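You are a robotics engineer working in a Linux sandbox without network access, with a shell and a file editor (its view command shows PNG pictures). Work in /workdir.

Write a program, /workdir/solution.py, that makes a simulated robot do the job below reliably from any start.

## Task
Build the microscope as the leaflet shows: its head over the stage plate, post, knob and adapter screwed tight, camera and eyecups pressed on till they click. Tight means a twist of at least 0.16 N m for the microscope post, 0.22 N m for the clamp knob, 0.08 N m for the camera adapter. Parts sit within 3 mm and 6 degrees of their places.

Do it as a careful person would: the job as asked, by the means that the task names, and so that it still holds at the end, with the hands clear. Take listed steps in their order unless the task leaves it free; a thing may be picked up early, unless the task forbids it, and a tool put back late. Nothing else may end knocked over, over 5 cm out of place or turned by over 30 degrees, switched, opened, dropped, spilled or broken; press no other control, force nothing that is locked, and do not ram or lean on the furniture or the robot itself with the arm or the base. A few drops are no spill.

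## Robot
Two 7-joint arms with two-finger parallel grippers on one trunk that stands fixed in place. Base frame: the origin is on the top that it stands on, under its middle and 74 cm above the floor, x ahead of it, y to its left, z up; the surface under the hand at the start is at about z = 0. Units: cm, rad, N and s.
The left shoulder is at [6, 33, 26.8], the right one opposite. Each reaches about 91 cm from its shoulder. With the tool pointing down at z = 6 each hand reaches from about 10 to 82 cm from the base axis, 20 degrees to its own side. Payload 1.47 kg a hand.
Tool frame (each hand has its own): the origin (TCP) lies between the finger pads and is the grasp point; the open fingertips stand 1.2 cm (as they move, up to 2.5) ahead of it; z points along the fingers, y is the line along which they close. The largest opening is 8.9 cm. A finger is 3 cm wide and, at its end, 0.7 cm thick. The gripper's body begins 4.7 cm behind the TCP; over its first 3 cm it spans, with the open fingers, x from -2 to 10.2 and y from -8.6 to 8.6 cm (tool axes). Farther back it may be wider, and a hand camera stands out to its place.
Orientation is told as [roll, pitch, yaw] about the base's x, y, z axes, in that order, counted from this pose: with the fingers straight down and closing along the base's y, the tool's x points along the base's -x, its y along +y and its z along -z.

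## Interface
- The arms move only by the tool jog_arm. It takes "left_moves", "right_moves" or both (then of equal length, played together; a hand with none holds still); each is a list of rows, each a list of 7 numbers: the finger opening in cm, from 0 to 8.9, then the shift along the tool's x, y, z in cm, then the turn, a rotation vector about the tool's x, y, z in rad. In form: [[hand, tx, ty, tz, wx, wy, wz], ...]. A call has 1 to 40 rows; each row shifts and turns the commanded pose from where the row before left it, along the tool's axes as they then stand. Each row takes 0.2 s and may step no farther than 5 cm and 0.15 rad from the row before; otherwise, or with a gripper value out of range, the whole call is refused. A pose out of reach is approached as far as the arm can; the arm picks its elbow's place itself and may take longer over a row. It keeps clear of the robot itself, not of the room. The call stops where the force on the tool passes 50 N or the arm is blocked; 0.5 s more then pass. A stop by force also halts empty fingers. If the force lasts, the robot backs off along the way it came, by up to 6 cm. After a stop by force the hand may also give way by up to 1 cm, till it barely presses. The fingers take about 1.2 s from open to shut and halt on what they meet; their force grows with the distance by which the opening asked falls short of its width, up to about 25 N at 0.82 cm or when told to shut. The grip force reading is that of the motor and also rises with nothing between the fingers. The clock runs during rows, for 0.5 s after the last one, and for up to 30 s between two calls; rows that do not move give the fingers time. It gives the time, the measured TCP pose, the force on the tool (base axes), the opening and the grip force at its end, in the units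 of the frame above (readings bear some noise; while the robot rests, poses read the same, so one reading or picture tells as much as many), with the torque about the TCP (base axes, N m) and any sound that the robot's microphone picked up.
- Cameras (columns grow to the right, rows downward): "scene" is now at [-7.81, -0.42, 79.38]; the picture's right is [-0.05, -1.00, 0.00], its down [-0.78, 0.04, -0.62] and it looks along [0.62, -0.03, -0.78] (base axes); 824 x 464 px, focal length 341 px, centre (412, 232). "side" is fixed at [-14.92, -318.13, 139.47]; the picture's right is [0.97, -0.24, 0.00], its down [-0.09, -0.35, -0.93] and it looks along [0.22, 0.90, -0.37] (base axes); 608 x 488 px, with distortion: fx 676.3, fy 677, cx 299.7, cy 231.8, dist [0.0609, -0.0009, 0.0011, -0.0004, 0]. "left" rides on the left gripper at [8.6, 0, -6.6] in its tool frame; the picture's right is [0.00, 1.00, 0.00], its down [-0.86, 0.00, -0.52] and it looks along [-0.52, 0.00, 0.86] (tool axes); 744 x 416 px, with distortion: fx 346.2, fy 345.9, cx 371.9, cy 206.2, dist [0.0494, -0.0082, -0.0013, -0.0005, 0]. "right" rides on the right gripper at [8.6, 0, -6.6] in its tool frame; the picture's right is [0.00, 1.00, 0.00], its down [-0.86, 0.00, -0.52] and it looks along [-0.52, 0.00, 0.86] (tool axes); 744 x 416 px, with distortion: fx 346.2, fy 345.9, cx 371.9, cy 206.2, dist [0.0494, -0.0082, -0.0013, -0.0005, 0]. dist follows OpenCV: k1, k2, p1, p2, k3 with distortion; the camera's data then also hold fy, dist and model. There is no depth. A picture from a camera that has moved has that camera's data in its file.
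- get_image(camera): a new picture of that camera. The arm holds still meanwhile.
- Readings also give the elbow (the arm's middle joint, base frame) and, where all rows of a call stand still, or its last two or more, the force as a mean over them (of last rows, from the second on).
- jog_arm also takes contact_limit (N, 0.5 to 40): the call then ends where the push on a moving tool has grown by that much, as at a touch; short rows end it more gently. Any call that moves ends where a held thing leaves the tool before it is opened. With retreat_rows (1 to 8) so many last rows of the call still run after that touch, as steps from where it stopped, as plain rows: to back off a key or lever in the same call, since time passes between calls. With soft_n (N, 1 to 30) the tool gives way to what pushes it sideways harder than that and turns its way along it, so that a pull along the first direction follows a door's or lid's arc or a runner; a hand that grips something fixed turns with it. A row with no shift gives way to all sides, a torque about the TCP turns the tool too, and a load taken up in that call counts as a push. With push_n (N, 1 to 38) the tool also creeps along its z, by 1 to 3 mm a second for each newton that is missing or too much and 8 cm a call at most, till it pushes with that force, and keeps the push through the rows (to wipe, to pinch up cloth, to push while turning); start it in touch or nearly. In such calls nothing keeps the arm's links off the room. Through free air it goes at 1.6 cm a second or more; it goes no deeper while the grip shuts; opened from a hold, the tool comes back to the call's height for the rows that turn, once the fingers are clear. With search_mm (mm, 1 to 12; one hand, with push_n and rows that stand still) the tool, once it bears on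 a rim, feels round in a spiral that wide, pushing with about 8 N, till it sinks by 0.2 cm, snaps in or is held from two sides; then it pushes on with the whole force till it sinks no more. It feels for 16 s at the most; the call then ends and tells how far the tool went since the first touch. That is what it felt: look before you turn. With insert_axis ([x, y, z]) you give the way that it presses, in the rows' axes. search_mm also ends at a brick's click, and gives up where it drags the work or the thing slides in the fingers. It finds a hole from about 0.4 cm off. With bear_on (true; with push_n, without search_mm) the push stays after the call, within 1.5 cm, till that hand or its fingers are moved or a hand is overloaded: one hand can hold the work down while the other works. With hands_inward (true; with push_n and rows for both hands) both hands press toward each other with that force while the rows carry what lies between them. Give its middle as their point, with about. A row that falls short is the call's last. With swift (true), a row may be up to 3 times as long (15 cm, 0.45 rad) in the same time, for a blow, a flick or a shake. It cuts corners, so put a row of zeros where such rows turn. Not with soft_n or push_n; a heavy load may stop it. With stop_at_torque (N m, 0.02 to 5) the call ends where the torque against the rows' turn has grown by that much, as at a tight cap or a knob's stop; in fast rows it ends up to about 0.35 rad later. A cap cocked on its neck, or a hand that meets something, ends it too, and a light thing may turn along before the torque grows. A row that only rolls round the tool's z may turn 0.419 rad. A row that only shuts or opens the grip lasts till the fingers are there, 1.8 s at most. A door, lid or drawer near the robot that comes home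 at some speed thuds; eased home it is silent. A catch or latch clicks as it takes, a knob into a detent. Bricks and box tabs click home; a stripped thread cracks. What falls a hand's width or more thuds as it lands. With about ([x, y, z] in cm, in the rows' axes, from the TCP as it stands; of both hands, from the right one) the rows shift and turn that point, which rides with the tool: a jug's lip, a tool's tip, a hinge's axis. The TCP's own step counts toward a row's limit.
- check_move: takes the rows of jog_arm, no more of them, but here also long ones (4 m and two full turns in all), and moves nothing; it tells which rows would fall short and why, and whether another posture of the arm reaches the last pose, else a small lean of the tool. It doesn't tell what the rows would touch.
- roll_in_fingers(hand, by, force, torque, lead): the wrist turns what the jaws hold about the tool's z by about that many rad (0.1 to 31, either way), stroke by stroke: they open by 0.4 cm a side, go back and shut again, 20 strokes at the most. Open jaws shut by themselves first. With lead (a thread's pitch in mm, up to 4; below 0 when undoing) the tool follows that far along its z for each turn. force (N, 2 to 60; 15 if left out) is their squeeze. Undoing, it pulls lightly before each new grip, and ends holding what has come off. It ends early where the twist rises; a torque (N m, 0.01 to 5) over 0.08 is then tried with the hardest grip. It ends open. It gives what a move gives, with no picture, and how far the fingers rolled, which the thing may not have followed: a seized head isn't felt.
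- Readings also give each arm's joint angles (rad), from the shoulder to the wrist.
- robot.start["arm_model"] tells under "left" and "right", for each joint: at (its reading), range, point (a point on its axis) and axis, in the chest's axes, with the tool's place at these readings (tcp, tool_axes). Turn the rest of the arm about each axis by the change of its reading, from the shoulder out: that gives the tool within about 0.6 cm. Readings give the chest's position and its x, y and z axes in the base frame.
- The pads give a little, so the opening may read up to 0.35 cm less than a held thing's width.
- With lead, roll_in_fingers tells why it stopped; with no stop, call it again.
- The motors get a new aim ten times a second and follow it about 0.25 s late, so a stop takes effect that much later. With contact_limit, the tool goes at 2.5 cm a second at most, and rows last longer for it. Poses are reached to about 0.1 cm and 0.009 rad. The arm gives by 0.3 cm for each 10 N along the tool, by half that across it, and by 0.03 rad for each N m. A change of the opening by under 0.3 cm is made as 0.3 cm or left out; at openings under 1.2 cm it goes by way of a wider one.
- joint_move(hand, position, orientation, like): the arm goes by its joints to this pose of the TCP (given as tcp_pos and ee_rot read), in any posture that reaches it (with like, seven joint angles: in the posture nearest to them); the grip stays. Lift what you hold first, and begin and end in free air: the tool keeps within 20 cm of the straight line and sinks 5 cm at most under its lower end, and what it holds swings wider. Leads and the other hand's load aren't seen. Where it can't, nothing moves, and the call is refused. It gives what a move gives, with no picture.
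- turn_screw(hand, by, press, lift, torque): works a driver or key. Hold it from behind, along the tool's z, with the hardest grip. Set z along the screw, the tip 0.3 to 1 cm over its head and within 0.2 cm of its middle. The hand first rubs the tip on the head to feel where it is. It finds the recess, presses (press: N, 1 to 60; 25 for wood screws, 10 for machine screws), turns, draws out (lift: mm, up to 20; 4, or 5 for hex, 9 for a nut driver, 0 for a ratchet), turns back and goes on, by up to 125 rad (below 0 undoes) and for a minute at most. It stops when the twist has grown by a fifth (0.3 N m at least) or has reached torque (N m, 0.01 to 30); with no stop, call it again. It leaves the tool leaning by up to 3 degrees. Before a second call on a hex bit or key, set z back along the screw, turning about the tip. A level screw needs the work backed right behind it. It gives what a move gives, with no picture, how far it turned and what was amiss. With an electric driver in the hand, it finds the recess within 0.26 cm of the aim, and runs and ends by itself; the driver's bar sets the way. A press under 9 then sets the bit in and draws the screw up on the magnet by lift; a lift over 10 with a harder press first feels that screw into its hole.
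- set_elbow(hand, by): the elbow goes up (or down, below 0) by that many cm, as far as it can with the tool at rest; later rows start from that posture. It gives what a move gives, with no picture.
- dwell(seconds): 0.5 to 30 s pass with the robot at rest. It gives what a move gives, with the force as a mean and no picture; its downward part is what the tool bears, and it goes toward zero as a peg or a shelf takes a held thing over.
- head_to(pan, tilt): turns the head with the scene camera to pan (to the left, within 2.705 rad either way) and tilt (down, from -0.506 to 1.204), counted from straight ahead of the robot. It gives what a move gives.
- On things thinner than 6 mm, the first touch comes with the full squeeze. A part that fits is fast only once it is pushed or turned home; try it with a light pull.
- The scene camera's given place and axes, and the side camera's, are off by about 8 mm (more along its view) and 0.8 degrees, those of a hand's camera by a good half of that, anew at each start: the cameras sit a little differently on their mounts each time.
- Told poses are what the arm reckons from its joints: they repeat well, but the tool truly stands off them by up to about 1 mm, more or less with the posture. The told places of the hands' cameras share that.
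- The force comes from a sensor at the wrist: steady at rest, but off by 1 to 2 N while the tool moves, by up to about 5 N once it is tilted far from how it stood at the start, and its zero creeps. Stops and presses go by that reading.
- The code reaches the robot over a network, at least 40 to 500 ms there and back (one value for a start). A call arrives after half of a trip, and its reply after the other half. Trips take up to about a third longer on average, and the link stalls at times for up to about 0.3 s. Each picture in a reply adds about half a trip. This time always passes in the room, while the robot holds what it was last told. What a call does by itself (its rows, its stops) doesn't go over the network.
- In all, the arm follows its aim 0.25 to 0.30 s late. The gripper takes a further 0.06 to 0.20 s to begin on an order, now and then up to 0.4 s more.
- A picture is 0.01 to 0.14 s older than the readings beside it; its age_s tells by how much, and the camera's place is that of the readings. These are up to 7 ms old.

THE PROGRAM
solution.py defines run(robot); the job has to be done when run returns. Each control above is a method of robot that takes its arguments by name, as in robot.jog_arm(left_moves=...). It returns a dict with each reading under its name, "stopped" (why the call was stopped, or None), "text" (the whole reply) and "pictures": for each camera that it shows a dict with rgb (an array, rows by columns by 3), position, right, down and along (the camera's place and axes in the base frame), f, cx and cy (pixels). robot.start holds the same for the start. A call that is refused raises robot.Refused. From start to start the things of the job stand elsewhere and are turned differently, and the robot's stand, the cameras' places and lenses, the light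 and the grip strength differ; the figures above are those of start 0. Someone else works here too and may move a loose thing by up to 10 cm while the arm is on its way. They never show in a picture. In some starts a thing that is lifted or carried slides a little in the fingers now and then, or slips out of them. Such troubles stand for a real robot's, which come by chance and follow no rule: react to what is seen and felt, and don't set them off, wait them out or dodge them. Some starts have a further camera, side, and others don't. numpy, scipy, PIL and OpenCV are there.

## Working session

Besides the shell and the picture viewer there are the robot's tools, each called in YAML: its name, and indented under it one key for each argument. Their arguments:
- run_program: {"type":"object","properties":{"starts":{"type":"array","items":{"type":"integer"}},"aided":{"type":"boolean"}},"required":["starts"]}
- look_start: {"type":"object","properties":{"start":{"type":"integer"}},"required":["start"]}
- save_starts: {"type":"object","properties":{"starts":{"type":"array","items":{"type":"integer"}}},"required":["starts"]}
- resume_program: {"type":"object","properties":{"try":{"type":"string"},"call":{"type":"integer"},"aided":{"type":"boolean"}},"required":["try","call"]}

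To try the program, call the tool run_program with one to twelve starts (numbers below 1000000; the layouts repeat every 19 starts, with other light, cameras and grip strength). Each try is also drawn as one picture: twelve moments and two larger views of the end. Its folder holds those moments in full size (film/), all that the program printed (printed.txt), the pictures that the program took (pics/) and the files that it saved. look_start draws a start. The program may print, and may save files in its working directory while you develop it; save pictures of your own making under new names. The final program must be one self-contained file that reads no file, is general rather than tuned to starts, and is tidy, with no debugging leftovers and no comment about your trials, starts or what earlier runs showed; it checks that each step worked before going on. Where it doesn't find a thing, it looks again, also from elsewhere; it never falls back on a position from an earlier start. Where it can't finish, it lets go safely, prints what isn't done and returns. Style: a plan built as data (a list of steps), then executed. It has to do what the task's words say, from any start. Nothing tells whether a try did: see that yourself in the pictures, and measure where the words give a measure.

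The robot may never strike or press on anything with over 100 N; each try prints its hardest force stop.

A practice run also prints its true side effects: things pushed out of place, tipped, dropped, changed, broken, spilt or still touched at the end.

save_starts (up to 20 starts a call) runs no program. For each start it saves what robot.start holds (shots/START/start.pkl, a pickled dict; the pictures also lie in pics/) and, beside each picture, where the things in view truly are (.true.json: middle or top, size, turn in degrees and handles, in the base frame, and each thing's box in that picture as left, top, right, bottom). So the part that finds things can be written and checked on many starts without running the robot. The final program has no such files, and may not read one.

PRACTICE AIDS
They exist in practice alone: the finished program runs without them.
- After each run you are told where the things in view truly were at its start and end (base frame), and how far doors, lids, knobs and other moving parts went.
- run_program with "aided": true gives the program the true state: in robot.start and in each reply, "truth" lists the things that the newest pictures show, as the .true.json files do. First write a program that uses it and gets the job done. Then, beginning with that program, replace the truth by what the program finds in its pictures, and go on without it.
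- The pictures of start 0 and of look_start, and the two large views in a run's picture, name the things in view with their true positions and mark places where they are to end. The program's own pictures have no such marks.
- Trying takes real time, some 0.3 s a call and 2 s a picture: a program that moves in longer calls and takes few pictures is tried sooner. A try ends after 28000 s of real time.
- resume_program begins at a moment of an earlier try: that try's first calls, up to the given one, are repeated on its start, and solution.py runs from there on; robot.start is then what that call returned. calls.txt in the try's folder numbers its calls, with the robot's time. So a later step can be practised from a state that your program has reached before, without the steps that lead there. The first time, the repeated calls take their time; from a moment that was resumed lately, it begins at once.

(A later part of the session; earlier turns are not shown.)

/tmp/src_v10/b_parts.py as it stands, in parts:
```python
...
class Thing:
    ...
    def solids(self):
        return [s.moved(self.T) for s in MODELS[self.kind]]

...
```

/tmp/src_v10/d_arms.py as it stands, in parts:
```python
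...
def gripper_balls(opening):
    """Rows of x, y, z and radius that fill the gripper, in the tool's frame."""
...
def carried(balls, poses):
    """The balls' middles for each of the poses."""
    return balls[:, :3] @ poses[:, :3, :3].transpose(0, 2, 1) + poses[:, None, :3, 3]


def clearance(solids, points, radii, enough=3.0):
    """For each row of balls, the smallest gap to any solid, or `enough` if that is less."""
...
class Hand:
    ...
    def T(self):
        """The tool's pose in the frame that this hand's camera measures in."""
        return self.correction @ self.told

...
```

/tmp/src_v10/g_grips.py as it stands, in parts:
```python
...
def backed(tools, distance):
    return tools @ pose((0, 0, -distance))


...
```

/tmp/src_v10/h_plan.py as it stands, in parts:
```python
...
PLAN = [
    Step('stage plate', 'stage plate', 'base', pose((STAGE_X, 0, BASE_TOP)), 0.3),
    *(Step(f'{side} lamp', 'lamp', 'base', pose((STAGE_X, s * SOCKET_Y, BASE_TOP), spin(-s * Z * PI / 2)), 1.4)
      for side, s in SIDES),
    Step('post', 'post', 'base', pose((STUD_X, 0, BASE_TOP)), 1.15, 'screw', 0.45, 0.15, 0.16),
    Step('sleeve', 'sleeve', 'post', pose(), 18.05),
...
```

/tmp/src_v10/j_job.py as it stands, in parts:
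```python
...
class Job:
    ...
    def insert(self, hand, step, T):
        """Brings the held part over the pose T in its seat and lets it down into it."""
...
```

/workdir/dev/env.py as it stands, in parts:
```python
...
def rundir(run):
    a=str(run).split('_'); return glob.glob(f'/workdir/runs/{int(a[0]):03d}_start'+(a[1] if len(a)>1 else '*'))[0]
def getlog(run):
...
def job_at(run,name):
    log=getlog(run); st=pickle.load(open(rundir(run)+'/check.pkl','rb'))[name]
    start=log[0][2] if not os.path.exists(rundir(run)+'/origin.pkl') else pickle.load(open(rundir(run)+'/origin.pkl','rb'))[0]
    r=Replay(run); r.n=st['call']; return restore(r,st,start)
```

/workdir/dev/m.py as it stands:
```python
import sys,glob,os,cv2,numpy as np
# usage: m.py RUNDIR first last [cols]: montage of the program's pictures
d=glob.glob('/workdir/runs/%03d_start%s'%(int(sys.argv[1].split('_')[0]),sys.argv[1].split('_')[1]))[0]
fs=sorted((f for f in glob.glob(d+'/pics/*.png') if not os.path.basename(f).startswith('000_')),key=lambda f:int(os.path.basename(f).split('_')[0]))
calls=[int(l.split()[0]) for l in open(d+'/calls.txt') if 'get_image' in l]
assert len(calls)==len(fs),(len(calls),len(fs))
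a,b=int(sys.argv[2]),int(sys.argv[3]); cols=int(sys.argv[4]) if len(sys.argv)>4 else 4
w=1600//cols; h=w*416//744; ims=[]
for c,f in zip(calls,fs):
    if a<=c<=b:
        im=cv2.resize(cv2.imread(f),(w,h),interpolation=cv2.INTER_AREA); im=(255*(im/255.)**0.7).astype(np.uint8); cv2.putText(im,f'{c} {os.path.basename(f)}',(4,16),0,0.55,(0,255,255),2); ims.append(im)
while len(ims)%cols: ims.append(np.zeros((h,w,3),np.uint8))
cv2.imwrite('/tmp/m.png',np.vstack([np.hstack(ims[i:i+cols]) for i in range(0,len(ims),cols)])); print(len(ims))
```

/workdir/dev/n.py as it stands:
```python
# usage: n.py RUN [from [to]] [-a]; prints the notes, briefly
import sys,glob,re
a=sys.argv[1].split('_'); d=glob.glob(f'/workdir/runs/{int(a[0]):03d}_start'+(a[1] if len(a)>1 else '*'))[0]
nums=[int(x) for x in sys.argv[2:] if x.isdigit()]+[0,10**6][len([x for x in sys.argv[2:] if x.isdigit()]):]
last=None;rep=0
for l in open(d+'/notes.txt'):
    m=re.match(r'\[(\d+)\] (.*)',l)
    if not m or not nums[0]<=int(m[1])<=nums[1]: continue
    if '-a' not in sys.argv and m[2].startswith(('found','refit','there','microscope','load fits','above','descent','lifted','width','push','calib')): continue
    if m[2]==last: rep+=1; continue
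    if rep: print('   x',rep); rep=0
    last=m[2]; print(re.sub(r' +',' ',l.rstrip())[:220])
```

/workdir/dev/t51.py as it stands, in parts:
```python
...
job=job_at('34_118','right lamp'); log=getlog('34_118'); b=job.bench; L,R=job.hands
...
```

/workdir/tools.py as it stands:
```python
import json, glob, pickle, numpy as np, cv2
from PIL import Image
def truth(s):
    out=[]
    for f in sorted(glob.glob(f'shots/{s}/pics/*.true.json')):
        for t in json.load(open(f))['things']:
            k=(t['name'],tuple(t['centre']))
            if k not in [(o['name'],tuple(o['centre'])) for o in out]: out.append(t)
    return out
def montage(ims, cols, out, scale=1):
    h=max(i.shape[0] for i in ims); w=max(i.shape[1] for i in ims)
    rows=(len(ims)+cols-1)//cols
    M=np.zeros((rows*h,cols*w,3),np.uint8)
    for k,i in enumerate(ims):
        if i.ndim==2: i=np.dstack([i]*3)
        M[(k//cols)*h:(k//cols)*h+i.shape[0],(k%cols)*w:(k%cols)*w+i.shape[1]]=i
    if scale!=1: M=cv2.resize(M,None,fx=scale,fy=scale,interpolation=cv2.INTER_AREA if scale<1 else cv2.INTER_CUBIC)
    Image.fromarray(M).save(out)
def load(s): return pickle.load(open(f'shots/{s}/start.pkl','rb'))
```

```bash
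cd /workdir && for s in 135 136 138 139 140 141; do echo == $s; grep -E "TROUBLE|STOP|thud|crack|offset|seated .*eye" runs/044_start$s/notes.txt | cut -c1-170; done; cat dev/tr.py; python3 - <<'E'
import sys; sys.path.insert(0,'/workdir/dev')
from env import *
for s in (135,139,140):
    log=getlog(f'44_{s}')
    last={}
    for n,a,r in log:
        if isinstance(r,dict):
            for i,t in enumerate(r.get('truth') or []):
                if 'eye' in t['name']: last[(t['name'],round(t['centre'][1]/6.2))]=t
    for k,t in last.items():
        if t['centre'][2]>20: print(s,{k:v for k,v in t.items() if k not in('box','handles')})
E
```

```text
== 135
[396] offset focus arm over the stage -0.30
[430] offset focus arm over the stage -0.02
[563] seated left eyepiece [ 0.01 -0.02  0.02] [-0.29  0.18 -0.  ] 0.70
[599] seated right eyepiece [-0.01 -0.01  0.01] [-0.29  0.42  0.  ] 0.71
[599] offset head straight -0.42
[615] offset head straight -0.12
[653] seated left eyecup [-0.06 -0.03  0.05] [-0.28 -0.11 -0.  ] 0.57
[692] seated right eyecup [-0.03  0.    0.01] [-0.13 -1.53 -0.  ] 0.63
[692] offset head straight at the end 0.33
[707] offset head straight at the end 0.09
== 136
[374] offset focus arm over the stage -0.26
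[409] offset focus arm over the stage -0.03
[555] seated left eyepiece [ 0.06 -0.    0.03] [-0.19  0.33  0.  ] 0.62
[588] seated right eyepiece [ 0.04 -0.02  0.04] [-0.14  0.08 -0.  ] 0.72
[588] offset head straight -0.06
[628] seated left eyecup [-0.05  0.    0.06] [ 0.16 -0.87  0.  ] 0.63
[671] seated right eyecup [0.03 0.02 0.03] [-0.11 -1.08  0.  ] 0.67
[671] offset head straight at the end 0.22
[686] offset head straight at the end 0.10
== 138
[146] TROUBLE the right hand finds no way with the lamp None ['', '']
[201] TROUBLE the fingers missed the lamp None ['', '']
[243] STOP joint_move stopped (left hand): the held thing left the tool; the commanded pose is now the measured one
[243] TROUBLE the lamp has slipped stopped (left hand): the held thing left the tool; the commanded pose is now the measured one ['', '']
[268] TROUBLE the fingers missed the lamp None ['', '']
[464] offset focus arm over the stage 0.11
[597] seated left eyepiece [0.   0.07 0.01] [ 0.98  0.37 -0.  ] 0.58
[648] seated right eyepiece [ 0.06  0.03 -0.  ] [ 0.5  -0.12  0.  ] 0.61
[648] offset head straight -0.07
[688] seated left eyecup [ 0.01 -0.03  0.03] [-1.37 -1.04 -0.  ] 0.56
[729] seated right eyecup [-0.02  0.02  0.05] [-0.74  0.28 -0.  ] 0.69
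[729] offset head straight at the end 0.11
== 139
[217] TROUBLE the fingers missed the post None ['', '']
[352] offset focus arm over the stage -0.01
[506] seated left eyepiece [-0.01 -0.04  0.02] [-0.4   0.26  0.  ] 0.71
[540] seated right eyepiece [0.   0.01 0.03] [-0.32  0.3   0.  ] 0.72
[540] offset head straight -0.20
[557] offset head straight 0.01
[604] seated left eyecup [-0.06  0.01  0.07] [-0.15 -0.05  0.  ] 0.51
[644] seated right eyecup [-0.04 -0.   -0.  ] [-0.23 -1.49  0.  ] 0.64
[644] offset head straight at the end 0.69
[661] offset head straight at the end 0.21
[677] offset head straight at the end 0.08
== 140
[372] TROUBLE the clamp knob is held askew None ['', '']
[417] offset focus arm over the stage 0.52
[448] offset focus arm over the stage 0.04
[489] TROUBLE the adapter is not where it was None ['', '']
[587] seated left eyepiece [-0.01 -0.03  0.01] [-0.21  0.5   0.  ] 0.69
[619] seated right eyepiece [-0.   -0.02  0.01] [-0.14  0.82 -0.  ] 0.70
[619] offset head straight -0.10
[658] seated left eyecup [-0.04 -0.03  0.06] [ 0.01 -0.55 -0.  ] 0.57
[694] seated right eyecup [-0.05 -0.11 -0.08] [ 0.34 -1.89  0.  ] 0.62
[694] offset head straight at the end 0.85
[709] offset head straight at the end 0.05
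== 141
[215] TROUBLE the fingers missed the post None ['', '']
[380] offset focus arm over the stage -0.20
[413] offset focus arm over the stage -0.03
[546] seated left eyepiece [0.03 0.04 0.04] [-0.08  0.62 -0.  ] 0.66
[580] seated right eyepiece [0.05 0.01 0.08] [-0.29 -0.14 -0.  ] 0.73
[580] offset head straight -0.26
[596] offset head straight -0.05
[640] seated left eyecup [-0.01 -0.04  0.03] [-0.11 -0.92 -0.  ] 0.57
[681] seated right eyecup [0.02 0.02 0.04] [-0.26 -0.63 -0.  ] 0.68
[681] offset head straight at the end -0.13
import pickle,sys,glob
a=sys.argv[1].split('_'); d=glob.glob(f'/workdir/runs/{int(a[0]):03d}_start'+(a[1] if len(a)>1 else '*'))[0]
log=pickle.load(open(d+'/log.pkl','rb')); names=sys.argv[2].split(','); lo=int(sys.argv[3]) if len(sys.argv)>3 else 0
last={}
for i,(n,a,r) in enumerate(log):
    if isinstance(r,dict) and r.get('truth') and i>=lo:
        for nm in names:
            cur=sorted((tuple(t['centre']),t['yaw'],t.get('tilt')) for t in r['truth'] if nm in t['name'])
            if cur and cur!=last.get(nm): print(i,n,nm,*cur); last[nm]=cur
135 {'name': 'eyepiece', 'centre': [53.1, 13.8, 25.4], 'size': [3.1, 3.1, 5.0], 'yaw': 127.0, 'tilt': 45, 'foot_top_z': [22.5, 28.4]}
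135 {'name': 'eyepiece', 'centre': [59.4, 5.2, 22.4], 'size': [3.1, 3.1, 5.0], 'yaw': 139.0, 'tilt': 49, 'foot_top_z': [19.1, 25.6]}
135 {'name': 'eyepiece', 'centre': [59.3, -1.0, 22.3], 'size': [3.1, 3.1, 5.0], 'yaw': -153.0, 'tilt': 45, 'foot_top_z': [19.2, 25.5]}
135 {'name': 'eyecup', 'centre': [61.4, 5.2, 24.1], 'size': [3.5, 3.3, 1.5], 'yaw': 113.0, 'tilt': 49, 'foot_top_z': [21.9, 26.4]}
135 {'name': 'eyecup', 'centre': [70.1, 9.6, 22.1], 'size': [3.5, 3.3, 1.5], 'yaw': 92.0, 'tilt': 32, 'foot_top_z': [20.4, 23.8]}
135 {'name': 'eyecup', 'centre': [61.2, -1.0, 24.2], 'size': [3.5, 3.3, 1.5], 'yaw': 72.0, 'tilt': 45, 'foot_top_z': [22.1, 26.4]}
139 {'name': 'eyecup', 'centre': [64.2, 22.4, 24.1], 'size': [3.5, 3.3, 1.5], 'yaw': -123.0, 'tilt': 13, 'foot_top_z': [22.9, 25.3]}
139 {'name': 'eyepiece', 'centre': [53.0, 13.9, 25.4], 'size': [3.1, 3.1, 5.0], 'yaw': 128.0, 'tilt': 45, 'foot_top_z': [22.4, 28.3]}
139 {'name': 'eyepiece', 'centre': [59.4, 5.2, 22.4], 'size': [3.1, 3.1, 5.0], 'yaw': 141.0, 'tilt': 48, 'foot_top_z': [19.1, 25.6]}
139 {'name': 'eyepiece', 'centre': [59.4, -1.0, 22.3], 'size': [3.1, 3.1, 5.0], 'yaw': -157.0, 'tilt': 45, 'foot_top_z': [19.2, 25.5]}
139 {'name': 'eyecup', 'centre': [61.4, 5.2, 24.1], 'size': [3.5, 3.3, 1.5], 'yaw': -125.0, 'tilt': 48, 'foot_top_z': [21.8, 26.4]}
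139 {'name': 'eyecup', 'centre': [71.3, 10.2, 23.3], 'size': [3.5, 3.3, 1.5], 'yaw': 92.0, 'tilt': 32, 'foot_top_z': [21.6, 25.0]}
139 {'name': 'eyecup', 'centre': [61.2, -1.0, 24.2], 'size': [3.5, 3.3, 1.5], 'yaw': 71.0, 'tilt': 45, 'foot_top_z': [22.1, 26.4]}
140 {'name': 'eyepiece', 'centre': [51.2, 22.7, 21.0], 'size': [3.1, 3.1, 5.0], 'yaw': 61.0, 'tilt': 22, 'foot_top_z': [17.9, 24.1]}
140 {'name': 'eyepiece', 'centre': [52.0, 29.8, 36.6], 'size': [3.1, 3.1, 5.0], 'yaw': 42.0, 'tilt': 47, 'foot_top_z': [33.8, 39.5]}
140 {'name': 'eyepiece', 'centre': [59.5, 5.1, 22.4], 'size': [3.1, 3.1, 5.0], 'yaw': 143.0, 'tilt': 47, 'foot_top_z': [19.1, 25.6]}
140 {'name': 'eyepiece', 'centre': [53.1, 14.0, 25.5], 'size': [3.1, 3.1, 5.0], 'yaw': 127.0, 'tilt': 45, 'foot_top_z': [22.5, 28.4]}
140 {'name': 'eyepiece', 'centre': [59.3, -1.1, 22.3], 'size': [3.1, 3.1, 5.0], 'yaw': -159.0, 'tilt': 45, 'foot_top_z': [19.2, 25.5]}
140 {'name': 'eyecup', 'centre': [66.9, 13.1, 25.0], 'size': [3.5, 3.3, 1.5], 'yaw': 96.0, 'tilt': 30, 'foot_top_z': [23.4, 26.6]}
140 {'name': 'eyecup', 'centre': [61.4, 5.1, 24.2], 'size': [3.5, 3.3, 1.5], 'yaw': 87.0, 'tilt': 47, 'foot_top_z': [22.4, 26.0]}
140 {'name': 'eyecup', 'centre': [61.2, -1.1, 24.2], 'size': [3.5, 3.3, 1.5], 'yaw': -175.0, 'tilt': 45, 'foot_top_z': [22.4, 26.1]}
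```

```bash
cd /workdir && cat src/h_plan.py; for s in 135 139 140; do echo == $s; python3 dev/tr.py 44_$s eyepiece 520 | cut -c1-150; done
```

```text
# ---------------------------------------------------------------- the plan


@dataclass(frozen=True, eq=False)
class Step:
    """A part goes to the pose `seat` in the frame of its host, the last `depth` cm of the way along its own axis.

    It is set in, screwed tight or pressed till it clicks; a thread or a catch first stops it `catch` cm short.
    """
    name: str
    kind: str
    host: str
    seat: np.ndarray
    depth: float
    join: str = 'set'
    catch: float = 0.0
    pitch: float = 0.0
    torque: float = 0.0

    @property
    def lead(self):
        """How far over its seat the part is brought, so that it stays clear even if it has slid in the fingers."""
        return self.depth + 4.0


@dataclass(frozen=True, eq=False)
class Swing:
    """A built part is swung about its upright axis until its point `mark` is over the base's middle line.

    It is led by one of the `handles`; the screw of the step `clamp` is slackened meanwhile.
    """
    name: str
    part: str
    mark: tuple
    handles: tuple
    clamp: Step = None


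SIDES = (('left', 1), ('right', -1))
CLAMP = Step('clamp knob', 'knob', 'post', pose((0, 0, 17.0)), 1.05, 'screw', 0.75, 0.125, 0.22)
PLAN = [
    Step('stage plate', 'stage plate', 'base', pose((STAGE_X, 0, BASE_TOP)), 0.3),
    *(Step(f'{side} lamp', 'lamp', 'base', pose((STAGE_X, s * SOCKET_Y, BASE_TOP), spin(-s * Z * PI / 2)), 1.4)
      for side, s in SIDES),
    Step('post', 'post', 'base', pose((STUD_X, 0, BASE_TOP)), 1.15, 'screw', 0.45, 0.15, 0.16),
    Step('sleeve', 'sleeve', 'post', pose(), 18.05),
    Step('focus arm', 'focus arm', 'post', pose((0, 0, 11.0)), 7.05),
    CLAMP,
    Swing('focus arm over the stage', 'focus arm', (8.42, 0, 0), ('focus arm',), CLAMP),
    Step('head', 'head', 'focus arm', pose((8.42, 0, -2.2)), 4.0),
    Step('camera adapter', 'adapter', 'head', pose((0, 0, 8.8)), 0.8, 'screw', 0.25, 0.125, 0.08),
    Step('camera', 'camera', 'camera adapter', pose((0, 0, 3.0)), 0.78, 'click', 0.2),
    *(Step(f'{side} eyepiece', 'eyepiece', 'head', BRIDGE @ pose((0, s * TUBE_Y, TUBE_END - 1.8)), 1.8)
      for side, s in SIDES),
    Swing('head straight', 'head', (9.2, 0, 13.2), ('left eyepiece', 'right eyepiece')),
    *(Step(f'{side} eyecup', 'eyecup', f'{side} eyepiece', pose((0, 0, 4.37)), 0.63, 'click', 0.22)
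      for side, _ in SIDES),
    Swing('head straight at the end', 'head', (9.2, 0, 13.2), ('left eyecup', 'right eyecup')),
]
== 135
520 jog_arm eyepiece ((41.5, 21.5, 3.2), 90.0, 0) ((48.0, 21.5, 3.2), 90.0, 0)
544 jog_arm eyepiece ((41.5, 21.5, 3.2), 90.0, 0) ((48.1, 21.5, 3.2), 90.0, 0)
545 jog_arm eyepiece ((41.5, 21.5, 3.2), 90.0, 0) ((48.0, 21.5, 8.3), 90.0, 0)
547 joint_move eyepiece ((41.5, 21.5, 3.2), 90.0, 0) ((55.9, 14.7, 19.4), 98.0, 19)
548 joint_move eyepiece ((41.5, 21.5, 3.2), 90.0, 0) ((58.6, 8.9, 30.3), 112.0, 36)
549 joint_move eyepiece ((41.5, 21.5, 3.2), 90.0, 0) ((57.6, 4.7, 40.5), 139.0, 45)
550 joint_move eyepiece ((41.5, 21.5, 3.2), 90.0, 0) ((63.5, 4.6, 26.5), 139.0, 45)
552 jog_arm eyepiece ((41.5, 21.5, 3.2), 90.0, 0) ((61.7, 4.8, 24.6), 139.0, 45)
554 jog_arm eyepiece ((41.5, 21.5, 3.2), 90.0, 0) ((60.9, 4.7, 23.9), 140.0, 45)
555 jog_arm eyepiece ((41.5, 21.5, 3.2), 90.0, 0) ((59.5, 4.8, 22.4), 140.0, 45)
557 jog_arm eyepiece ((41.5, 21.5, 3.2), 90.0, 0) ((59.5, 4.8, 22.3), 138.0, 45)
577 jog_arm eyepiece ((41.5, 21.5, 8.2), 90.0, 0) ((59.5, 4.8, 22.3), 138.0, 45)
579 joint_move eyepiece ((41.5, 21.4, 16.2), 90.0, 0) ((59.5, 4.8, 22.3), 138.0, 45)
580 joint_move eyepiece ((53.1, 13.8, 25.4), 127.0, 45) ((59.5, 4.8, 22.3), 138.0, 45)
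581 joint_move eyepiece ((57.5, -1.5, 40.5), -161.0, 45) ((59.5, 4.8, 22.3), 138.0, 45)
582 joint_move eyepiece ((59.5, 4.8, 22.3), 138.0, 45) ((63.4, -1.6, 26.6), -161.0, 45)
584 jog_arm eyepiece ((59.5, 4.8, 22.3), 138.0, 45) ((61.6, -1.4, 24.5), -161.0, 45)
586 jog_arm eyepiece ((59.5, 4.8, 22.3), 138.0, 45) ((60.9, -1.5, 23.9), -162.0, 44)
587 jog_arm eyepiece ((59.5, 4.7, 22.3), 138.0, 45) ((60.3, -1.5, 23.4), -161.0, 44)
588 jog_arm eyepiece ((59.5, 4.7, 22.3), 138.0, 45) ((60.2, -1.5, 23.3), -161.0, 44)
589 jog_arm eyepiece ((59.5, 4.7, 22.3), 138.0, 45) ((60.1, -1.5, 23.1), -161.0, 44)
590 jog_arm eyepiece ((59.5, 4.7, 22.3), 138.0, 45) ((60.0, -1.5, 23.0), -161.0, 44)
591 jog_arm eyepiece ((59.5, 4.7, 22.3), 138.0, 45) ((59.7, -1.5, 22.8), -161.0, 44)
592 jog_arm eyepiece ((59.2, -1.3, 22.4), -161.0, 46) ((59.5, 4.8, 22.3), 137.0, 45)
593 jog_arm eyepiece ((59.2, -1.4, 22.3), -159.0, 45) ((59.5, 4.7, 22.3), 137.0, 45)
606 jog_arm eyepiece ((59.2, -1.4, 22.3), -159.0, 45) ((59.5, 4.7, 22.4), 138.0, 45)
607 jog_arm eyepiece ((59.3, -1.2, 22.3), -157.0, 45) ((59.4, 5.0, 22.4), 140.0, 45)
608 jog_arm eyepiece ((59.3, -1.2, 22.3), -157.0, 45) ((59.4, 5.0, 22.3), 143.0, 45)
641 jog_arm eyepiece ((59.3, -1.2, 22.3), -157.0, 45) ((59.4, 5.0, 22.3), 142.0, 45)
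643 jog_arm eyepiece ((59.3, -1.1, 22.3), -156.0, 45) ((59.3, 5.1, 22.3), 143.0, 45)
644 jog_arm eyepiece ((59.2, 5.2, 22.3), 144.0, 45) ((59.3, -1.0, 22.3), -156.0, 45)
645 jog_arm eyepiece ((59.2, 5.3, 22.3), 145.0, 45) ((59.3, -0.9, 22.3), -155.0, 45)
647 jog_arm eyepiece ((59.2, 5.3, 22.3), 145.0, 45) ((59.4, -0.9, 22.3), -155.0, 45)
683 jog_arm eyepiece ((59.1, 5.3, 22.3), 145.0, 45) ((59.3, -0.9, 22.4), -155.0, 45)
684 jog_arm eyepiece ((59.1, 5.3, 22.4), 145.0, 45) ((59.3, -0.9, 22.4), -155.0, 45)
685 jog_arm eyepiece ((59.1, 5.3, 22.4), 145.0, 45) ((59.3, -0.8, 22.4), -155.0, 44)
686 jog_arm eyepiece ((59.1, 5.3, 22.3), 145.0, 45) ((59.3, -0.9, 22.4), -152.0, 47)
687 jog_arm eyepiece ((59.2, 5.4, 22.4), 141.0, 49) ((59.4, -0.8, 22.3), -152.0, 45)
699 jog_arm eyepiece ((59.3, -1.0, 22.3), -153.0, 45) ((59.4, 5.2, 22.4), 140.0, 49)
700 jog_arm eyepiece ((59.3, -1.0, 22.3), -153.0, 45) ((59.4, 5.2, 22.4), 139.0, 49)
== 139
520 get_image eyepiece ((41.5, 21.5, 3.2), 90.0, 0) ((59.5, 5.0, 22.4), 149.0, 45)
522 jog_arm eyepiece ((41.5, 21.5, 8.2), 90.0, 0) ((59.5, 5.0, 22.4), 149.0, 45)
524 joint_move eyepiece ((41.5, 21.5, 16.3), 90.0, 0) ((59.5, 5.0, 22.4), 149.0, 45)
525 joint_move eyepiece ((53.0, 13.9, 25.4), 128.0, 45) ((59.5, 5.0, 22.4), 149.0, 45)
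526 joint_move eyepiece ((57.5, -1.3, 40.6), -160.0, 45) ((59.5, 5.0, 22.4), 149.0, 45)
527 joint_move eyepiece ((59.5, 5.0, 22.4), 149.0, 45) ((63.5, -1.3, 26.6), -160.0, 45)
528 get_image eyepiece ((59.5, 5.0, 22.4), 149.0, 45) ((63.5, -1.3, 26.5), -160.0, 45)
529 jog_arm eyepiece ((59.5, 5.0, 22.4), 149.0, 45) ((61.7, -1.4, 24.7), -160.0, 45)
531 jog_arm eyepiece ((59.5, 5.0, 22.4), 149.0, 45) ((60.9, -1.2, 23.9), -160.0, 44)
532 jog_arm eyepiece ((59.4, -1.2, 22.4), -160.0, 44) ((59.5, 5.0, 22.4), 149.0, 45)
533 jog_arm eyepiece ((59.3, -1.2, 22.4), -160.0, 44) ((59.4, 5.0, 22.4), 149.0, 45)
534 jog_arm eyepiece ((59.3, -1.2, 22.3), -158.0, 45) ((59.4, 5.0, 22.3), 149.0, 45)
548 jog_arm eyepiece ((59.3, -1.2, 22.3), -158.0, 45) ((59.5, 5.0, 22.3), 148.0, 45)
549 jog_arm eyepiece ((59.4, -1.1, 22.3), -157.0, 45) ((59.4, 5.1, 22.4), 149.0, 45)
550 jog_arm eyepiece ((59.4, -1.1, 22.3), -157.0, 45) ((59.4, 5.1, 22.3), 150.0, 45)
593 jog_arm eyepiece ((59.4, -1.1, 22.3), -157.0, 45) ((59.4, 5.1, 22.4), 149.0, 45)
594 jog_arm eyepiece ((59.4, -1.1, 22.3), -157.0, 45) ((59.4, 5.1, 22.3), 150.0, 45)
595 jog_arm eyepiece ((59.3, 5.3, 22.4), 151.0, 45) ((59.4, -0.9, 22.3), -156.0, 45)
596 jog_arm eyepiece ((59.2, 5.4, 22.4), 151.0, 45) ((59.4, -0.8, 22.3), -155.0, 45)
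597 jog_arm eyepiece ((59.2, 5.5, 22.4), 152.0, 45) ((59.4, -0.8, 22.4), -155.0, 45)
598 jog_arm eyepiece ((59.2, 5.5, 22.3), 152.0, 45) ((59.4, -0.8, 22.3), -155.0, 45)
633 jog_arm eyepiece ((59.2, 5.4, 22.3), 152.0, 45) ((59.4, -0.8, 22.3), -155.0, 45)
635 jog_arm eyepiece ((59.2, 5.4, 22.4), 152.0, 45) ((59.4, -0.8, 22.4), -156.0, 45)
636 jog_arm eyepiece ((59.2, 5.4, 22.4), 151.0, 45) ((59.3, -0.7, 22.4), -156.0, 45)
637 jog_arm eyepiece ((59.1, 5.5, 22.4), 152.0, 45) ((59.3, -0.7, 22.4), -156.0, 45)
638 jog_arm eyepiece ((59.2, 5.5, 22.4), 152.0, 45) ((59.4, -0.8, 22.3), -154.0, 45)
639 jog_arm eyepiece ((59.2, 5.7, 22.4), 148.0, 48) ((59.5, -0.5, 22.3), -153.0, 45)
651 jog_arm eyepiece ((59.2, 5.7, 22.4), 147.0, 48) ((59.5, -0.5, 22.3), -153.0, 45)
652 jog_arm eyepiece ((59.4, -0.9, 22.3), -156.0, 45) ((59.4, 5.3, 22.4), 143.0, 48)
668 jog_arm eyepiece ((59.4, -0.9, 22.3), -157.0, 45) ((59.4, 5.2, 22.4), 142.0, 48)
669 jog_arm eyepiece ((59.4, -1.0, 22.3), -157.0, 45) ((59.4, 5.2, 22.4), 141.0, 48)
== 140
520 joint_move eyepiece ((41.5, 21.5, 3.2), 90.0, 0) ((48.0, 21.5, 3.2), 90.0, 0)
569 jog_arm eyepiece ((41.5, 21.5, 3.2), 90.0, 0) ((48.0, 21.5, 8.2), 90.0, 0)
571 joint_move eyepiece ((41.5, 21.5, 3.2), 90.0, 0) ((51.2, 22.7, 21.0), 61.0, 22)
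572 joint_move eyepiece ((41.5, 21.5, 3.2), 90.0, 0) ((52.0, 29.8, 36.6), 42.0, 47)
573 joint_move eyepiece ((41.5, 21.5, 3.2), 90.0, 0) ((59.3, 18.2, 32.6), 103.0, 34)
574 joint_move eyepiece ((41.5, 21.5, 3.2), 90.0, 0) ((63.4, 4.9, 26.6), 146.0, 45)
576 jog_arm eyepiece ((41.5, 21.5, 3.2), 90.0, 0) ((61.6, 4.9, 24.7), 146.0, 44)
577 get_image eyepiece ((41.5, 21.5, 3.2), 90.0, 0) ((61.6, 4.9, 24.7), 146.0, 45)
578 jog_arm eyepiece ((41.5, 21.5, 3.2), 90.0, 0) ((60.9, 4.9, 23.9), 146.0, 45)
579 jog_arm eyepiece ((41.5, 21.5, 3.2), 90.0, 0) ((59.4, 5.0, 22.4), 146.0, 45)
581 jog_arm eyepiece ((41.5, 21.5, 3.2), 90.0, 0) ((59.4, 5.0, 22.3), 148.0, 45)
601 jog_arm eyepiece ((41.5, 21.5, 8.2), 90.0, 0) ((59.4, 5.0, 22.3), 148.0, 45)
603 joint_move eyepiece ((41.6, 21.4, 16.3), 90.0, 0) ((59.4, 5.0, 22.3), 148.0, 45)
604 joint_move eyepiece ((53.1, 14.0, 25.5), 127.0, 45) ((59.4, 5.0, 22.3), 148.0, 45)
605 joint_move eyepiece ((57.4, -1.3, 40.6), -160.0, 45) ((59.4, 5.0, 22.3), 148.0, 45)
606 joint_move eyepiece ((59.4, 5.0, 22.3), 148.0, 45) ((63.5, -1.3, 26.7), -160.0, 45)
607 get_image eyepiece ((59.4, 5.0, 22.3), 148.0, 45) ((63.4, -1.3, 26.6), -160.0, 45)
608 jog_arm eyepiece ((59.4, 5.0, 22.3), 148.0, 45) ((61.6, -1.3, 24.8), -160.0, 45)
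610 jog_arm eyepiece ((59.4, 5.0, 22.3), 148.0, 45) ((60.9, -1.2, 24.0), -160.0, 45)
611 jog_arm eyepiece ((59.4, -1.2, 22.4), -160.0, 45) ((59.4, 5.0, 22.3), 148.0, 45)
612 jog_arm eyepiece ((59.3, -1.2, 22.4), -160.0, 45) ((59.4, 5.0, 22.4), 148.0, 45)
613 jog_arm eyepiece ((59.3, -1.2, 22.3), -158.0, 45) ((59.4, 5.0, 22.3), 148.0, 45)
648 jog_arm eyepiece ((59.3, -1.2, 22.3), -158.0, 45) ((59.4, 5.0, 22.4), 148.0, 45)
649 jog_arm eyepiece ((59.3, -1.2, 22.3), -158.0, 45) ((59.4, 5.1, 22.4), 149.0, 45)
650 jog_arm eyepiece ((59.3, 5.2, 22.4), 150.0, 45) ((59.4, -1.0, 22.3), -157.0, 45)
651 jog_arm eyepiece ((59.2, 5.3, 22.4), 150.0, 45) ((59.4, -0.9, 22.4), -157.0, 45)
652 jog_arm eyepiece ((59.3, 5.3, 22.3), 151.0, 45) ((59.4, -0.9, 22.3), -157.0, 45)
685 jog_arm eyepiece ((59.2, 5.3, 22.4), 151.0, 45) ((59.3, -0.8, 22.4), -157.0, 45)
687 jog_arm eyepiece ((59.2, 5.3, 22.4), 151.0, 45) ((59.3, -0.8, 22.4), -158.0, 45)
688 jog_arm eyepiece ((59.2, 5.3, 22.3), 151.0, 45) ((59.3, -0.8, 22.3), -156.0, 45)
689 jog_arm eyepiece ((59.2, 5.7, 22.4), 148.0, 48) ((59.5, -0.5, 22.3), -154.0, 45)
701 jog_arm eyepiece ((59.3, -1.1, 22.3), -159.0, 45) ((59.5, 5.1, 22.4), 143.0, 48)
702 jog_arm eyepiece ((59.3, -1.1, 22.3), -159.0, 45) ((59.5, 5.1, 22.4), 143.0, 47)
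```

```bash
cd /workdir && python3 dev/n.py 44_135 660 700 | cut -c1-200; python3 - <<'E'
import sys; sys.path.insert(0,'/workdir/dev')
from env import *
for run,a,b in (('44_135',678,689),('44_139',632,641),('44_140',683,691),('44_136',660,668)):
    log=getlog(run); print(run)
    for i in range(a,b):
        n,arg,r=log[i]
        rows=arg.get('right_moves')
        print(i,n,{k:v for k,v in arg.items() if k not in('right_moves','position','orientation','like','insert_axis')},None if not rows else (len(rows),np.round(rows[0][0],2),np.sum(rows,0)[1:4]),np.array(r['right_tcp_pos']),np.array(r['right_ee_rot']),np.array(r['right_wrist_force']),r['right_grip_width'],r.get('heard',''))
E
```

```text
[661] leg eyecup 2.28 left 7 1.25 [60.71 -0.84 23.75] True
[678] == right eyecup hover t 1422.90
[679] sight [-0.02 -0.02 0.01] 0.46
[679] sight [-0.02 -0.03 0.01] 0.43
[682] press [0.03 0.01 0.22] [2.9 0.2 1.8] 3.32
[685] HEARD snap
[692] seated right eyecup [-0.03 0. 0.01] [-0.13 -1.53 -0. ] 0.63
[692] == head straight at the end t 1442.50
[692] offset head straight at the end 0.33
[692] hold eyecup 0.70 left 5
[699] swung None [2. 2. 0.7]
44_135
678 jog_arm {'left_moves': [[2.44, -0.5550091714951151, -0.023018924874003588, 0.3874757007643588, 0.0015506166979211867, -0.00045643978314974866, 6.431363482330119e-05], [2.44, -0.5548337062485018, -0.02238218576147233, 0.3877641889086263, 0.0015506166979212504, -0.00045643978314972963, 6.431363482326204e-05], [2.44, -0.5546580686030893, -0.021745011432525274, 0.38805160924826154, 0.0015506166979211797, -0.0004564397831497666, 6.431363482324922e-05], [2.44, -0.5544822590184992, -0.021107403554591286, 0.38833796103113016, 0.0015506166979211986, -0.0004564397831497256, 6.431363482327041e-05]], 'contact_limit': 4} None [ 33.   -49.94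  41.97] [-0.    0.    0.79] [-0.9  0.4  1.1] 7.16 Traceback (most recent call last):
  File "<stdin>", line 8, in <module>
KeyError: 'right_tcp_pos'
```

```bash
cd /workdir && python3 dev/m.py 44_135 678 708 3; python3 dev/tr.py 44_135 eyecup 676 | cut -c1-150;  python3 dev/tr.py 44_135 head 676 | cut -c1-150
```

```text
6
676 joint_move eyecup ((61.0, 5.4, 24.2), 117.0, 45) ((64.6, -0.8, 27.5), 71.0, 46)
677 get_image eyecup ((61.0, 5.4, 24.2), 117.0, 45) ((64.7, -0.8, 27.5), 71.0, 46)
678 jog_arm eyecup ((61.0, 5.4, 24.2), 117.0, 45) ((62.7, -0.8, 25.5), 71.0, 46)
680 jog_arm eyecup ((61.0, 5.4, 24.2), 117.0, 45) ((61.9, -0.8, 24.9), 72.0, 46)
681 jog_arm eyecup ((61.0, 5.4, 24.2), 117.0, 45) ((61.3, -0.8, 24.3), 72.0, 46)
683 jog_arm eyecup ((61.0, 5.4, 24.2), 117.0, 45) ((61.3, -0.8, 24.3), 72.0, 45)
684 jog_arm eyecup ((61.0, 5.3, 24.2), 117.0, 45) ((61.2, -0.8, 24.3), 72.0, 45)
685 jog_arm eyecup ((61.0, 5.3, 24.2), 117.0, 45) ((61.1, -0.7, 24.3), 72.0, 44)
686 jog_arm eyecup ((61.0, 5.3, 24.2), 117.0, 45) ((61.3, -0.9, 24.2), 73.0, 47)
687 jog_arm eyecup ((61.2, -0.8, 24.2), 74.0, 45) ((61.2, 5.4, 24.1), 115.0, 49)
698 jog_arm eyecup ((61.2, -0.7, 24.2), 74.0, 45) ((61.2, 5.5, 24.1), 115.0, 49)
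699 jog_arm eyecup ((61.2, -1.0, 24.2), 72.0, 45) ((61.4, 5.2, 24.1), 113.0, 49)
676 joint_move head ((54.2, 2.0, 17.0), 92.0, 0)
682 jog_arm head ((54.1, 2.0, 17.0), 92.0, 0)
687 jog_arm head ((54.1, 2.1, 17.0), 92.0, 0)
699 jog_arm head ((54.2, 2.0, 17.0), 91.0, 0)
```

```bash
cd /workdir && python3 - <<'E'
import sys; sys.path.insert(0,'/workdir/dev')
from env import *
for run,a,b in (('44_135',680,688),('44_139',632,641),('44_140',683,691),('44_136',660,668)):
    log=getlog(run); print(run)
    for i in range(a,b):
        n,arg,r=log[i]
        if n!='jog_arm': continue
        s='left' if 'left_moves' in arg else 'right'
        rows=arg.get(s+'_moves')
        print(i,s,{k:v for k,v in arg.items() if k not in(s+'_moves','insert_axis')},(len(rows),round(rows[0][0],2)),np.sum(rows,0)[1:4],np.array(r[s+'_tcp_pos']),np.array(r[s+'_ee_rot']),np.array(r[s+'_wrist_force']),r[s+'_grip_width'],r.get('heard',''))
E
```

```text
44_135
680 left {'contact_limit': 4} (3, 2.44) [-0.84  0.03  0.56] [62.81  0.09 26.82] [0.56 0.28 2.74] [ 1.3  0.2 -0.2] 3.32 
681 left {'contact_limit': 4, 'soft_n': 1.5} (6, 2.44) [-0.87  0.    0.63] [62.15  0.08 26.25] [0.56 0.28 2.74] [3.5 0.  2.1] 3.32 
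682 left {'push_n': 3} (3, 2.44) [0. 0. 0.] [62.16  0.08 26.25] [0.56 0.28 2.74] [2.9 0.2 1.8] 3.32 
683 left {'push_n': 10} (5, 2.44) [0. 0. 0.] [62.08  0.13 26.25] [0.56 0.29 2.75] [ 8.9 -1.8  5.4] 3.32 
684 left {'push_n': 14} (5, 2.44) [0. 0. 0.] [62.04  0.17 26.28] [0.56 0.3  2.75] [12.3 -2.9  6.8] 3.32 
685 left {'push_n': 17} (5, 2.44) [0. 0. 0.] [61.9   0.23 26.27] [0.56 0.31 2.75] [16.  -4.2  7.6] 3.32 snap
686 left {} (1, 4.84) [0. 0. 0.] [61.94  0.22 26.25] [0.56 0.31 2.75] [ 1.3  0.2 -0.1] 4.84 
687 left {} (6, 4.84) [ 0.  0. -7.] [61.11  4.13 31.1 ] [0.56 0.28 2.74] [1.4 0.3 0.1] 4.84 
44_139
632 left {'contact_limit': 4} (3, 2.44) [-0.91 -0.    0.71] [62.93  0.23 26.93] [0.56 0.28 2.74] [ 0.5 -0.4 -0.8] 3.33 
633 left {'contact_limit': 4, 'soft_n': 1.5} (6, 2.44) [-0.85 -0.    0.6 ] [62.3   0.2  26.46] [0.56 0.28 2.75] [ 3.3 -0.4  1.5] 3.33 
634 left {'push_n': 3} (3, 2.44) [0. 0. 0.] [62.29  0.2  26.45] [0.56 0.28 2.75] [ 3.2 -0.5  1.5] 3.33 
635 left {'push_n': 10} (5, 2.44) [0. 0. 0.] [62.17  0.25 26.48] [0.55 0.3  2.75] [ 9.5 -1.9  5.1] 3.33 
636 left {'push_n': 14} (5, 2.44) [0. 0. 0.] [62.09  0.26 26.5 ] [0.55 0.3  2.76] [12.5 -2.9  6.9] 3.33 
637 left {'push_n': 17} (5, 2.44) [0. 0. 0.] [62.02  0.27 26.42] [0.55 0.31 2.76] [14.8 -3.5  9.2] 3.33 snap
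638 left {} (1, 4.84) [0. 0. 0.] [62.03  0.26 26.41] [0.55 0.31 2.76] [ 0.4 -0.4 -0.9] 4.84 
639 left {} (6, 4.84) [ 0.  0. -7.] [61.17  4.16 31.14] [0.55 0.28 2.75] [ 0.4 -0.4 -1. ] 4.84 
44_140
683 left {'contact_limit': 4, 'soft_n': 1.5} (5, 2.44) [-0.81 -0.    0.58] [62.16 -0.02 26.27] [0.56 0.28 2.73] [ 1.8 -0.7  2.3] 3.47 
684 left {'push_n': 3} (3, 2.44) [0. 0. 0.] [62.16 -0.02 26.27] [0.56 0.28 2.73] [ 1.6 -0.5  2.2] 3.47 
685 left {'push_n': 10} (5, 2.44) [0. 0. 0.] [62.05  0.07 26.32] [0.56 0.29 2.73] [ 8.8 -2.8  5.8] 3.47 
686 left {'push_n': 14} (5, 2.44) [0. 0. 0.] [61.97  0.1  26.33] [0.56 0.29 2.74] [11.8 -3.4  7.3] 3.47 
687 left {'push_n': 17} (5, 2.44) [0. 0. 0.] [61.85  0.12 26.27] [0.56 0.3  2.74] [15.5 -4.5  8.9] 3.47 snap
688 left {} (1, 4.84) [0. 0. 0.] [61.87  0.1  26.26] [0.56 0.3  2.74] [-0.8 -0.2 -0.2] 4.87 
689 left {} (6, 4.84) [ 0. -0. -7.] [61.13  4.   30.89] [0.56 0.27 2.73] [-0.8  0.  -0.7] 4.87 
44_136
660 left {'contact_limit': 4, 'soft_n': 1.5} (6, 2.44) [-0.98  0.    0.5 ] [61.48 -0.85 26.68] [ 0.    0.31 -3.11] [2.6 0.1 3. ] 3.36 
661 left {'push_n': 3} (3, 2.44) [0. 0. 0.] [61.49 -0.84 26.69] [ 0.    0.31 -3.11] [1.4 0.  2.7] 3.36 
662 left {'push_n': 10} (5, 2.44) [0. 0. 0.] [61.32 -0.82 26.76] [ 0.01  0.32 -3.11] [ 8.2 -1.5  5.9] 3.36 
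663 left {'push_n': 14} (5, 2.44) [0. 0. 0.] [61.26 -0.78 26.77] [ 0.01  0.33 -3.11] [11.7 -2.6  8.2] 3.36 
664 left {'push_n': 17} (5, 2.44) [0. 0. 0.] [61.17 -0.76 26.72] [ 0.01  0.33 -3.11] [13.4 -2.1  9.7] 3.36 snap
665 left {} (1, 4.84) [0. 0. 0.] [61.18 -0.77 26.71] [ 0.01  0.33 -3.11] [0.2 0.  1.6] 4.87 
666 left {} (6, 4.84) [ 0. -0. -7.] [58.31 -0.91 32.4 ] [ 0.    0.31 -3.11] [0.1 0.  1.3] 4.87 
```

View /tmp/m.png

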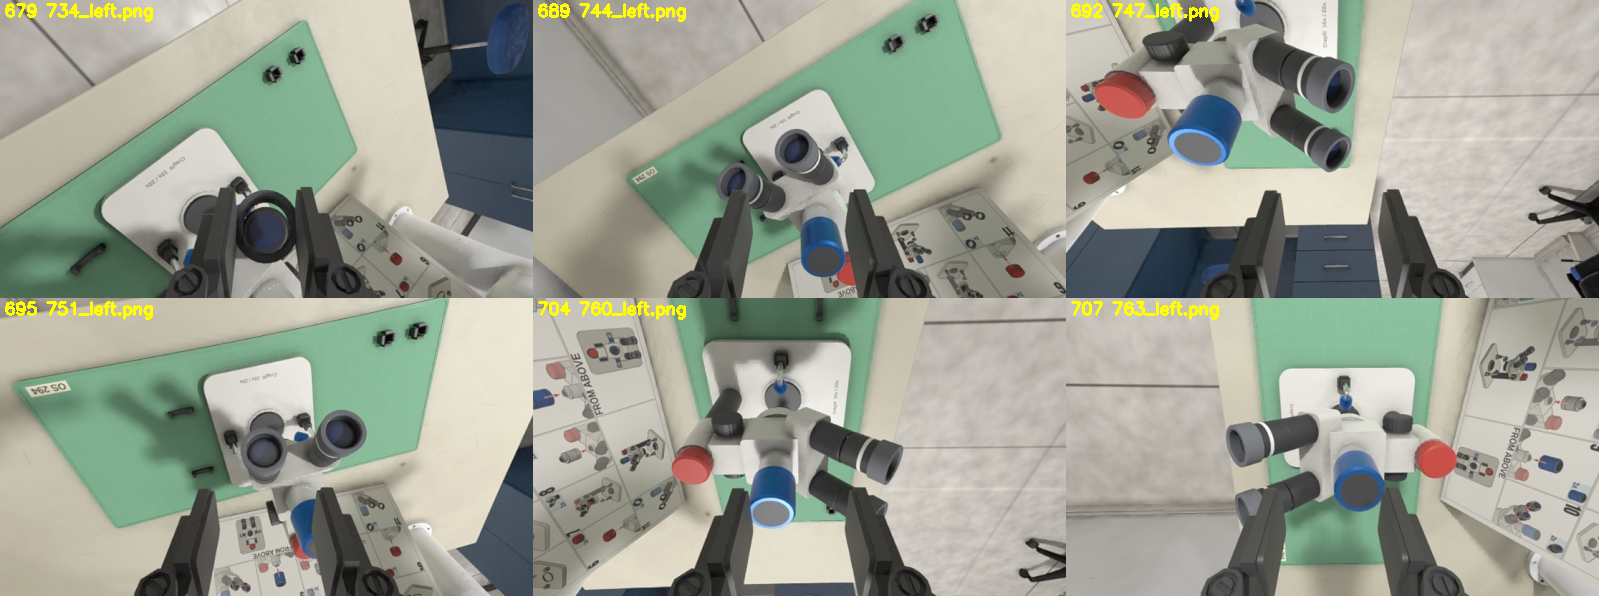

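```bash
cd /workdir && python3 - <<'E'
import sys; sys.path.insert(0,'/workdir/dev')
from env import *
for run,c in (('44_135',686),('44_139',638),('44_140',688),('44_136',665),('44_138',722),('44_141',675)):
    log=getlog(run); job=job_at(run,'right eyecup hover'); b=job.bench
    hand=[h for h in job.hands if h.load][0]
    k=pickle.load(open(rundir(run)+'/check.pkl','rb'))['right eyecup hover']['call']
    c=next(i for i in range(k,len(log)) if log[i][0]=='jog_arm' and log[i][1][hand.side+'_moves'][0][0]>4)
    hand.readings.update(log[c][2]); T=hand.T
    step=[s for s in PLAN if s.name=='right eyecup'][0]
    balls=gripper_balls(hand.loose_opening)
    print(run,c,hand.side,hand.loose_opening,T[:3,2],T[:3,1])
    for name in ('left eyecup','left eyepiece','head','camera'):
        S=b.built[name].solids()
        print('  ',name,clearance(S,carried(balls,np.array([backed(T,d) for d in np.arange(0,7.1,0.7)])),balls[:,3]))
E
grep -n "eyecup" -A3 src/b_parts.py | head -30
```

```text
44_135 686 left 4.84 [ 0.04 -0.59 -0.81] [-0.47 -0.72  0.5 ]
   left eyecup [0.67 0.69 0.71 0.71 0.71 0.91 1.27 1.66 2.05 2.47 2.92]
   left eyepiece [1.63 1.64 1.67 1.68 1.69 1.88 2.18 2.56 2.96 3.   3.  ]
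   head [3. 3. 3. 3. 3. 3. 3. 3. 3. 3. 3.]
   camera [3. 3. 3. 3. 3. 3. 3. 3. 3. 3. 3.]
44_139 638 left 4.84 [ 0.05 -0.58 -0.81] [-0.47 -0.73  0.5 ]
   left eyecup [0.69 0.73 0.72 0.73 0.73 0.9  1.24 1.62 2.01 2.42 2.87]
   left eyepiece [1.66 1.67 1.69 1.7  1.7  1.87 2.16 2.52 2.92 3.   3.  ]
   head [3. 3. 3. 3. 3. 3. 3. 3. 3. 3. 3.]
   camera [3. 3. 3. 3. 3. 3. 3. 3. 3. 3. 3.]
44_140 688 left 4.84 [ 0.02 -0.59 -0.81] [-0.47 -0.72  0.51]
   left eyecup [0.55 0.6  0.55 0.59 0.58 0.73 1.09 1.48 1.87 2.27 2.72]
   left eyepiece [1.5  1.52 1.53 1.54 1.54 1.7  1.99 2.36 2.76 3.   3.  ]
   head [3. 3. 3. 3. 3. 3. 3. 3. 3. 3. 3.]
   camera [3. 3. 3. 3. 3. 3. 3. 3. 3. 3. 3.]
44_136 665 left 4.84 [ 0.33  0.   -0.94] [ 0.03 -1.    0.01]
   left eyecup [1.15 1.44 1.68 2.03 2.48 2.98 3.   3.   3.   3.   3.  ]
   left eyepiece [1.62 1.88 2.24 2.68 3.   3.   3.   3.   3.   3.   3.  ]
   head [3. 3. 3. 3. 3. 3. 3. 3. 3. 3. 3.]
   camera [3. 3. 3. 3. 3. 3. 3. 3. 3. 3. 3.]
44_138 723 right 4.84 [ 0.02  0.2  -0.98] [ 0.21 -0.96 -0.19]
   left eyecup [1.82 2.11 2.49 2.96 3.   3.   3.   3.   3.   3.   3.  ]
   left eyepiece [2.45 2.86 3.   3.   3.   3.   3.   3.   3.   3.   3.  ]
   head [3. 3. 3. 3. 3. 3. 3. 3. 3. 3. 3.]
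   camera [3. 3. 3. 3. 3. 3. 3. 3. 3. 3. 3.]
44_141 675 right 4.84 [ 0.02  0.19 -0.98] [ 0.22 -0.96 -0.18]
   left eyecup [1.62 1.93 2.33 2.82 3.   3.   3.   3.   3.   3.   3.  ]
   left eyepiece [2.25 2.69 3.   3.   3.   3.   3.   3.   3.   3.   3.  ]
   head [3. 3. 3. 3. 3. 3. 3. 3. 3. 3. 3.]
   camera [3. 3. 3. 3. 3. 3. 3. 3. 3. 3. 3.]
47:    'eyecup': [rod('slate', 0, 1.48, 1.72, 1.33)],
48-}
49:ROUND = {'stage plate', 'post', 'sleeve', 'knob', 'adapter', 'camera', 'eyepiece', 'eyecup'}
50:ENDS_ALIKE = {'stage plate', 'sleeve', 'eyecup'}
51-
52-
53-@cache
```

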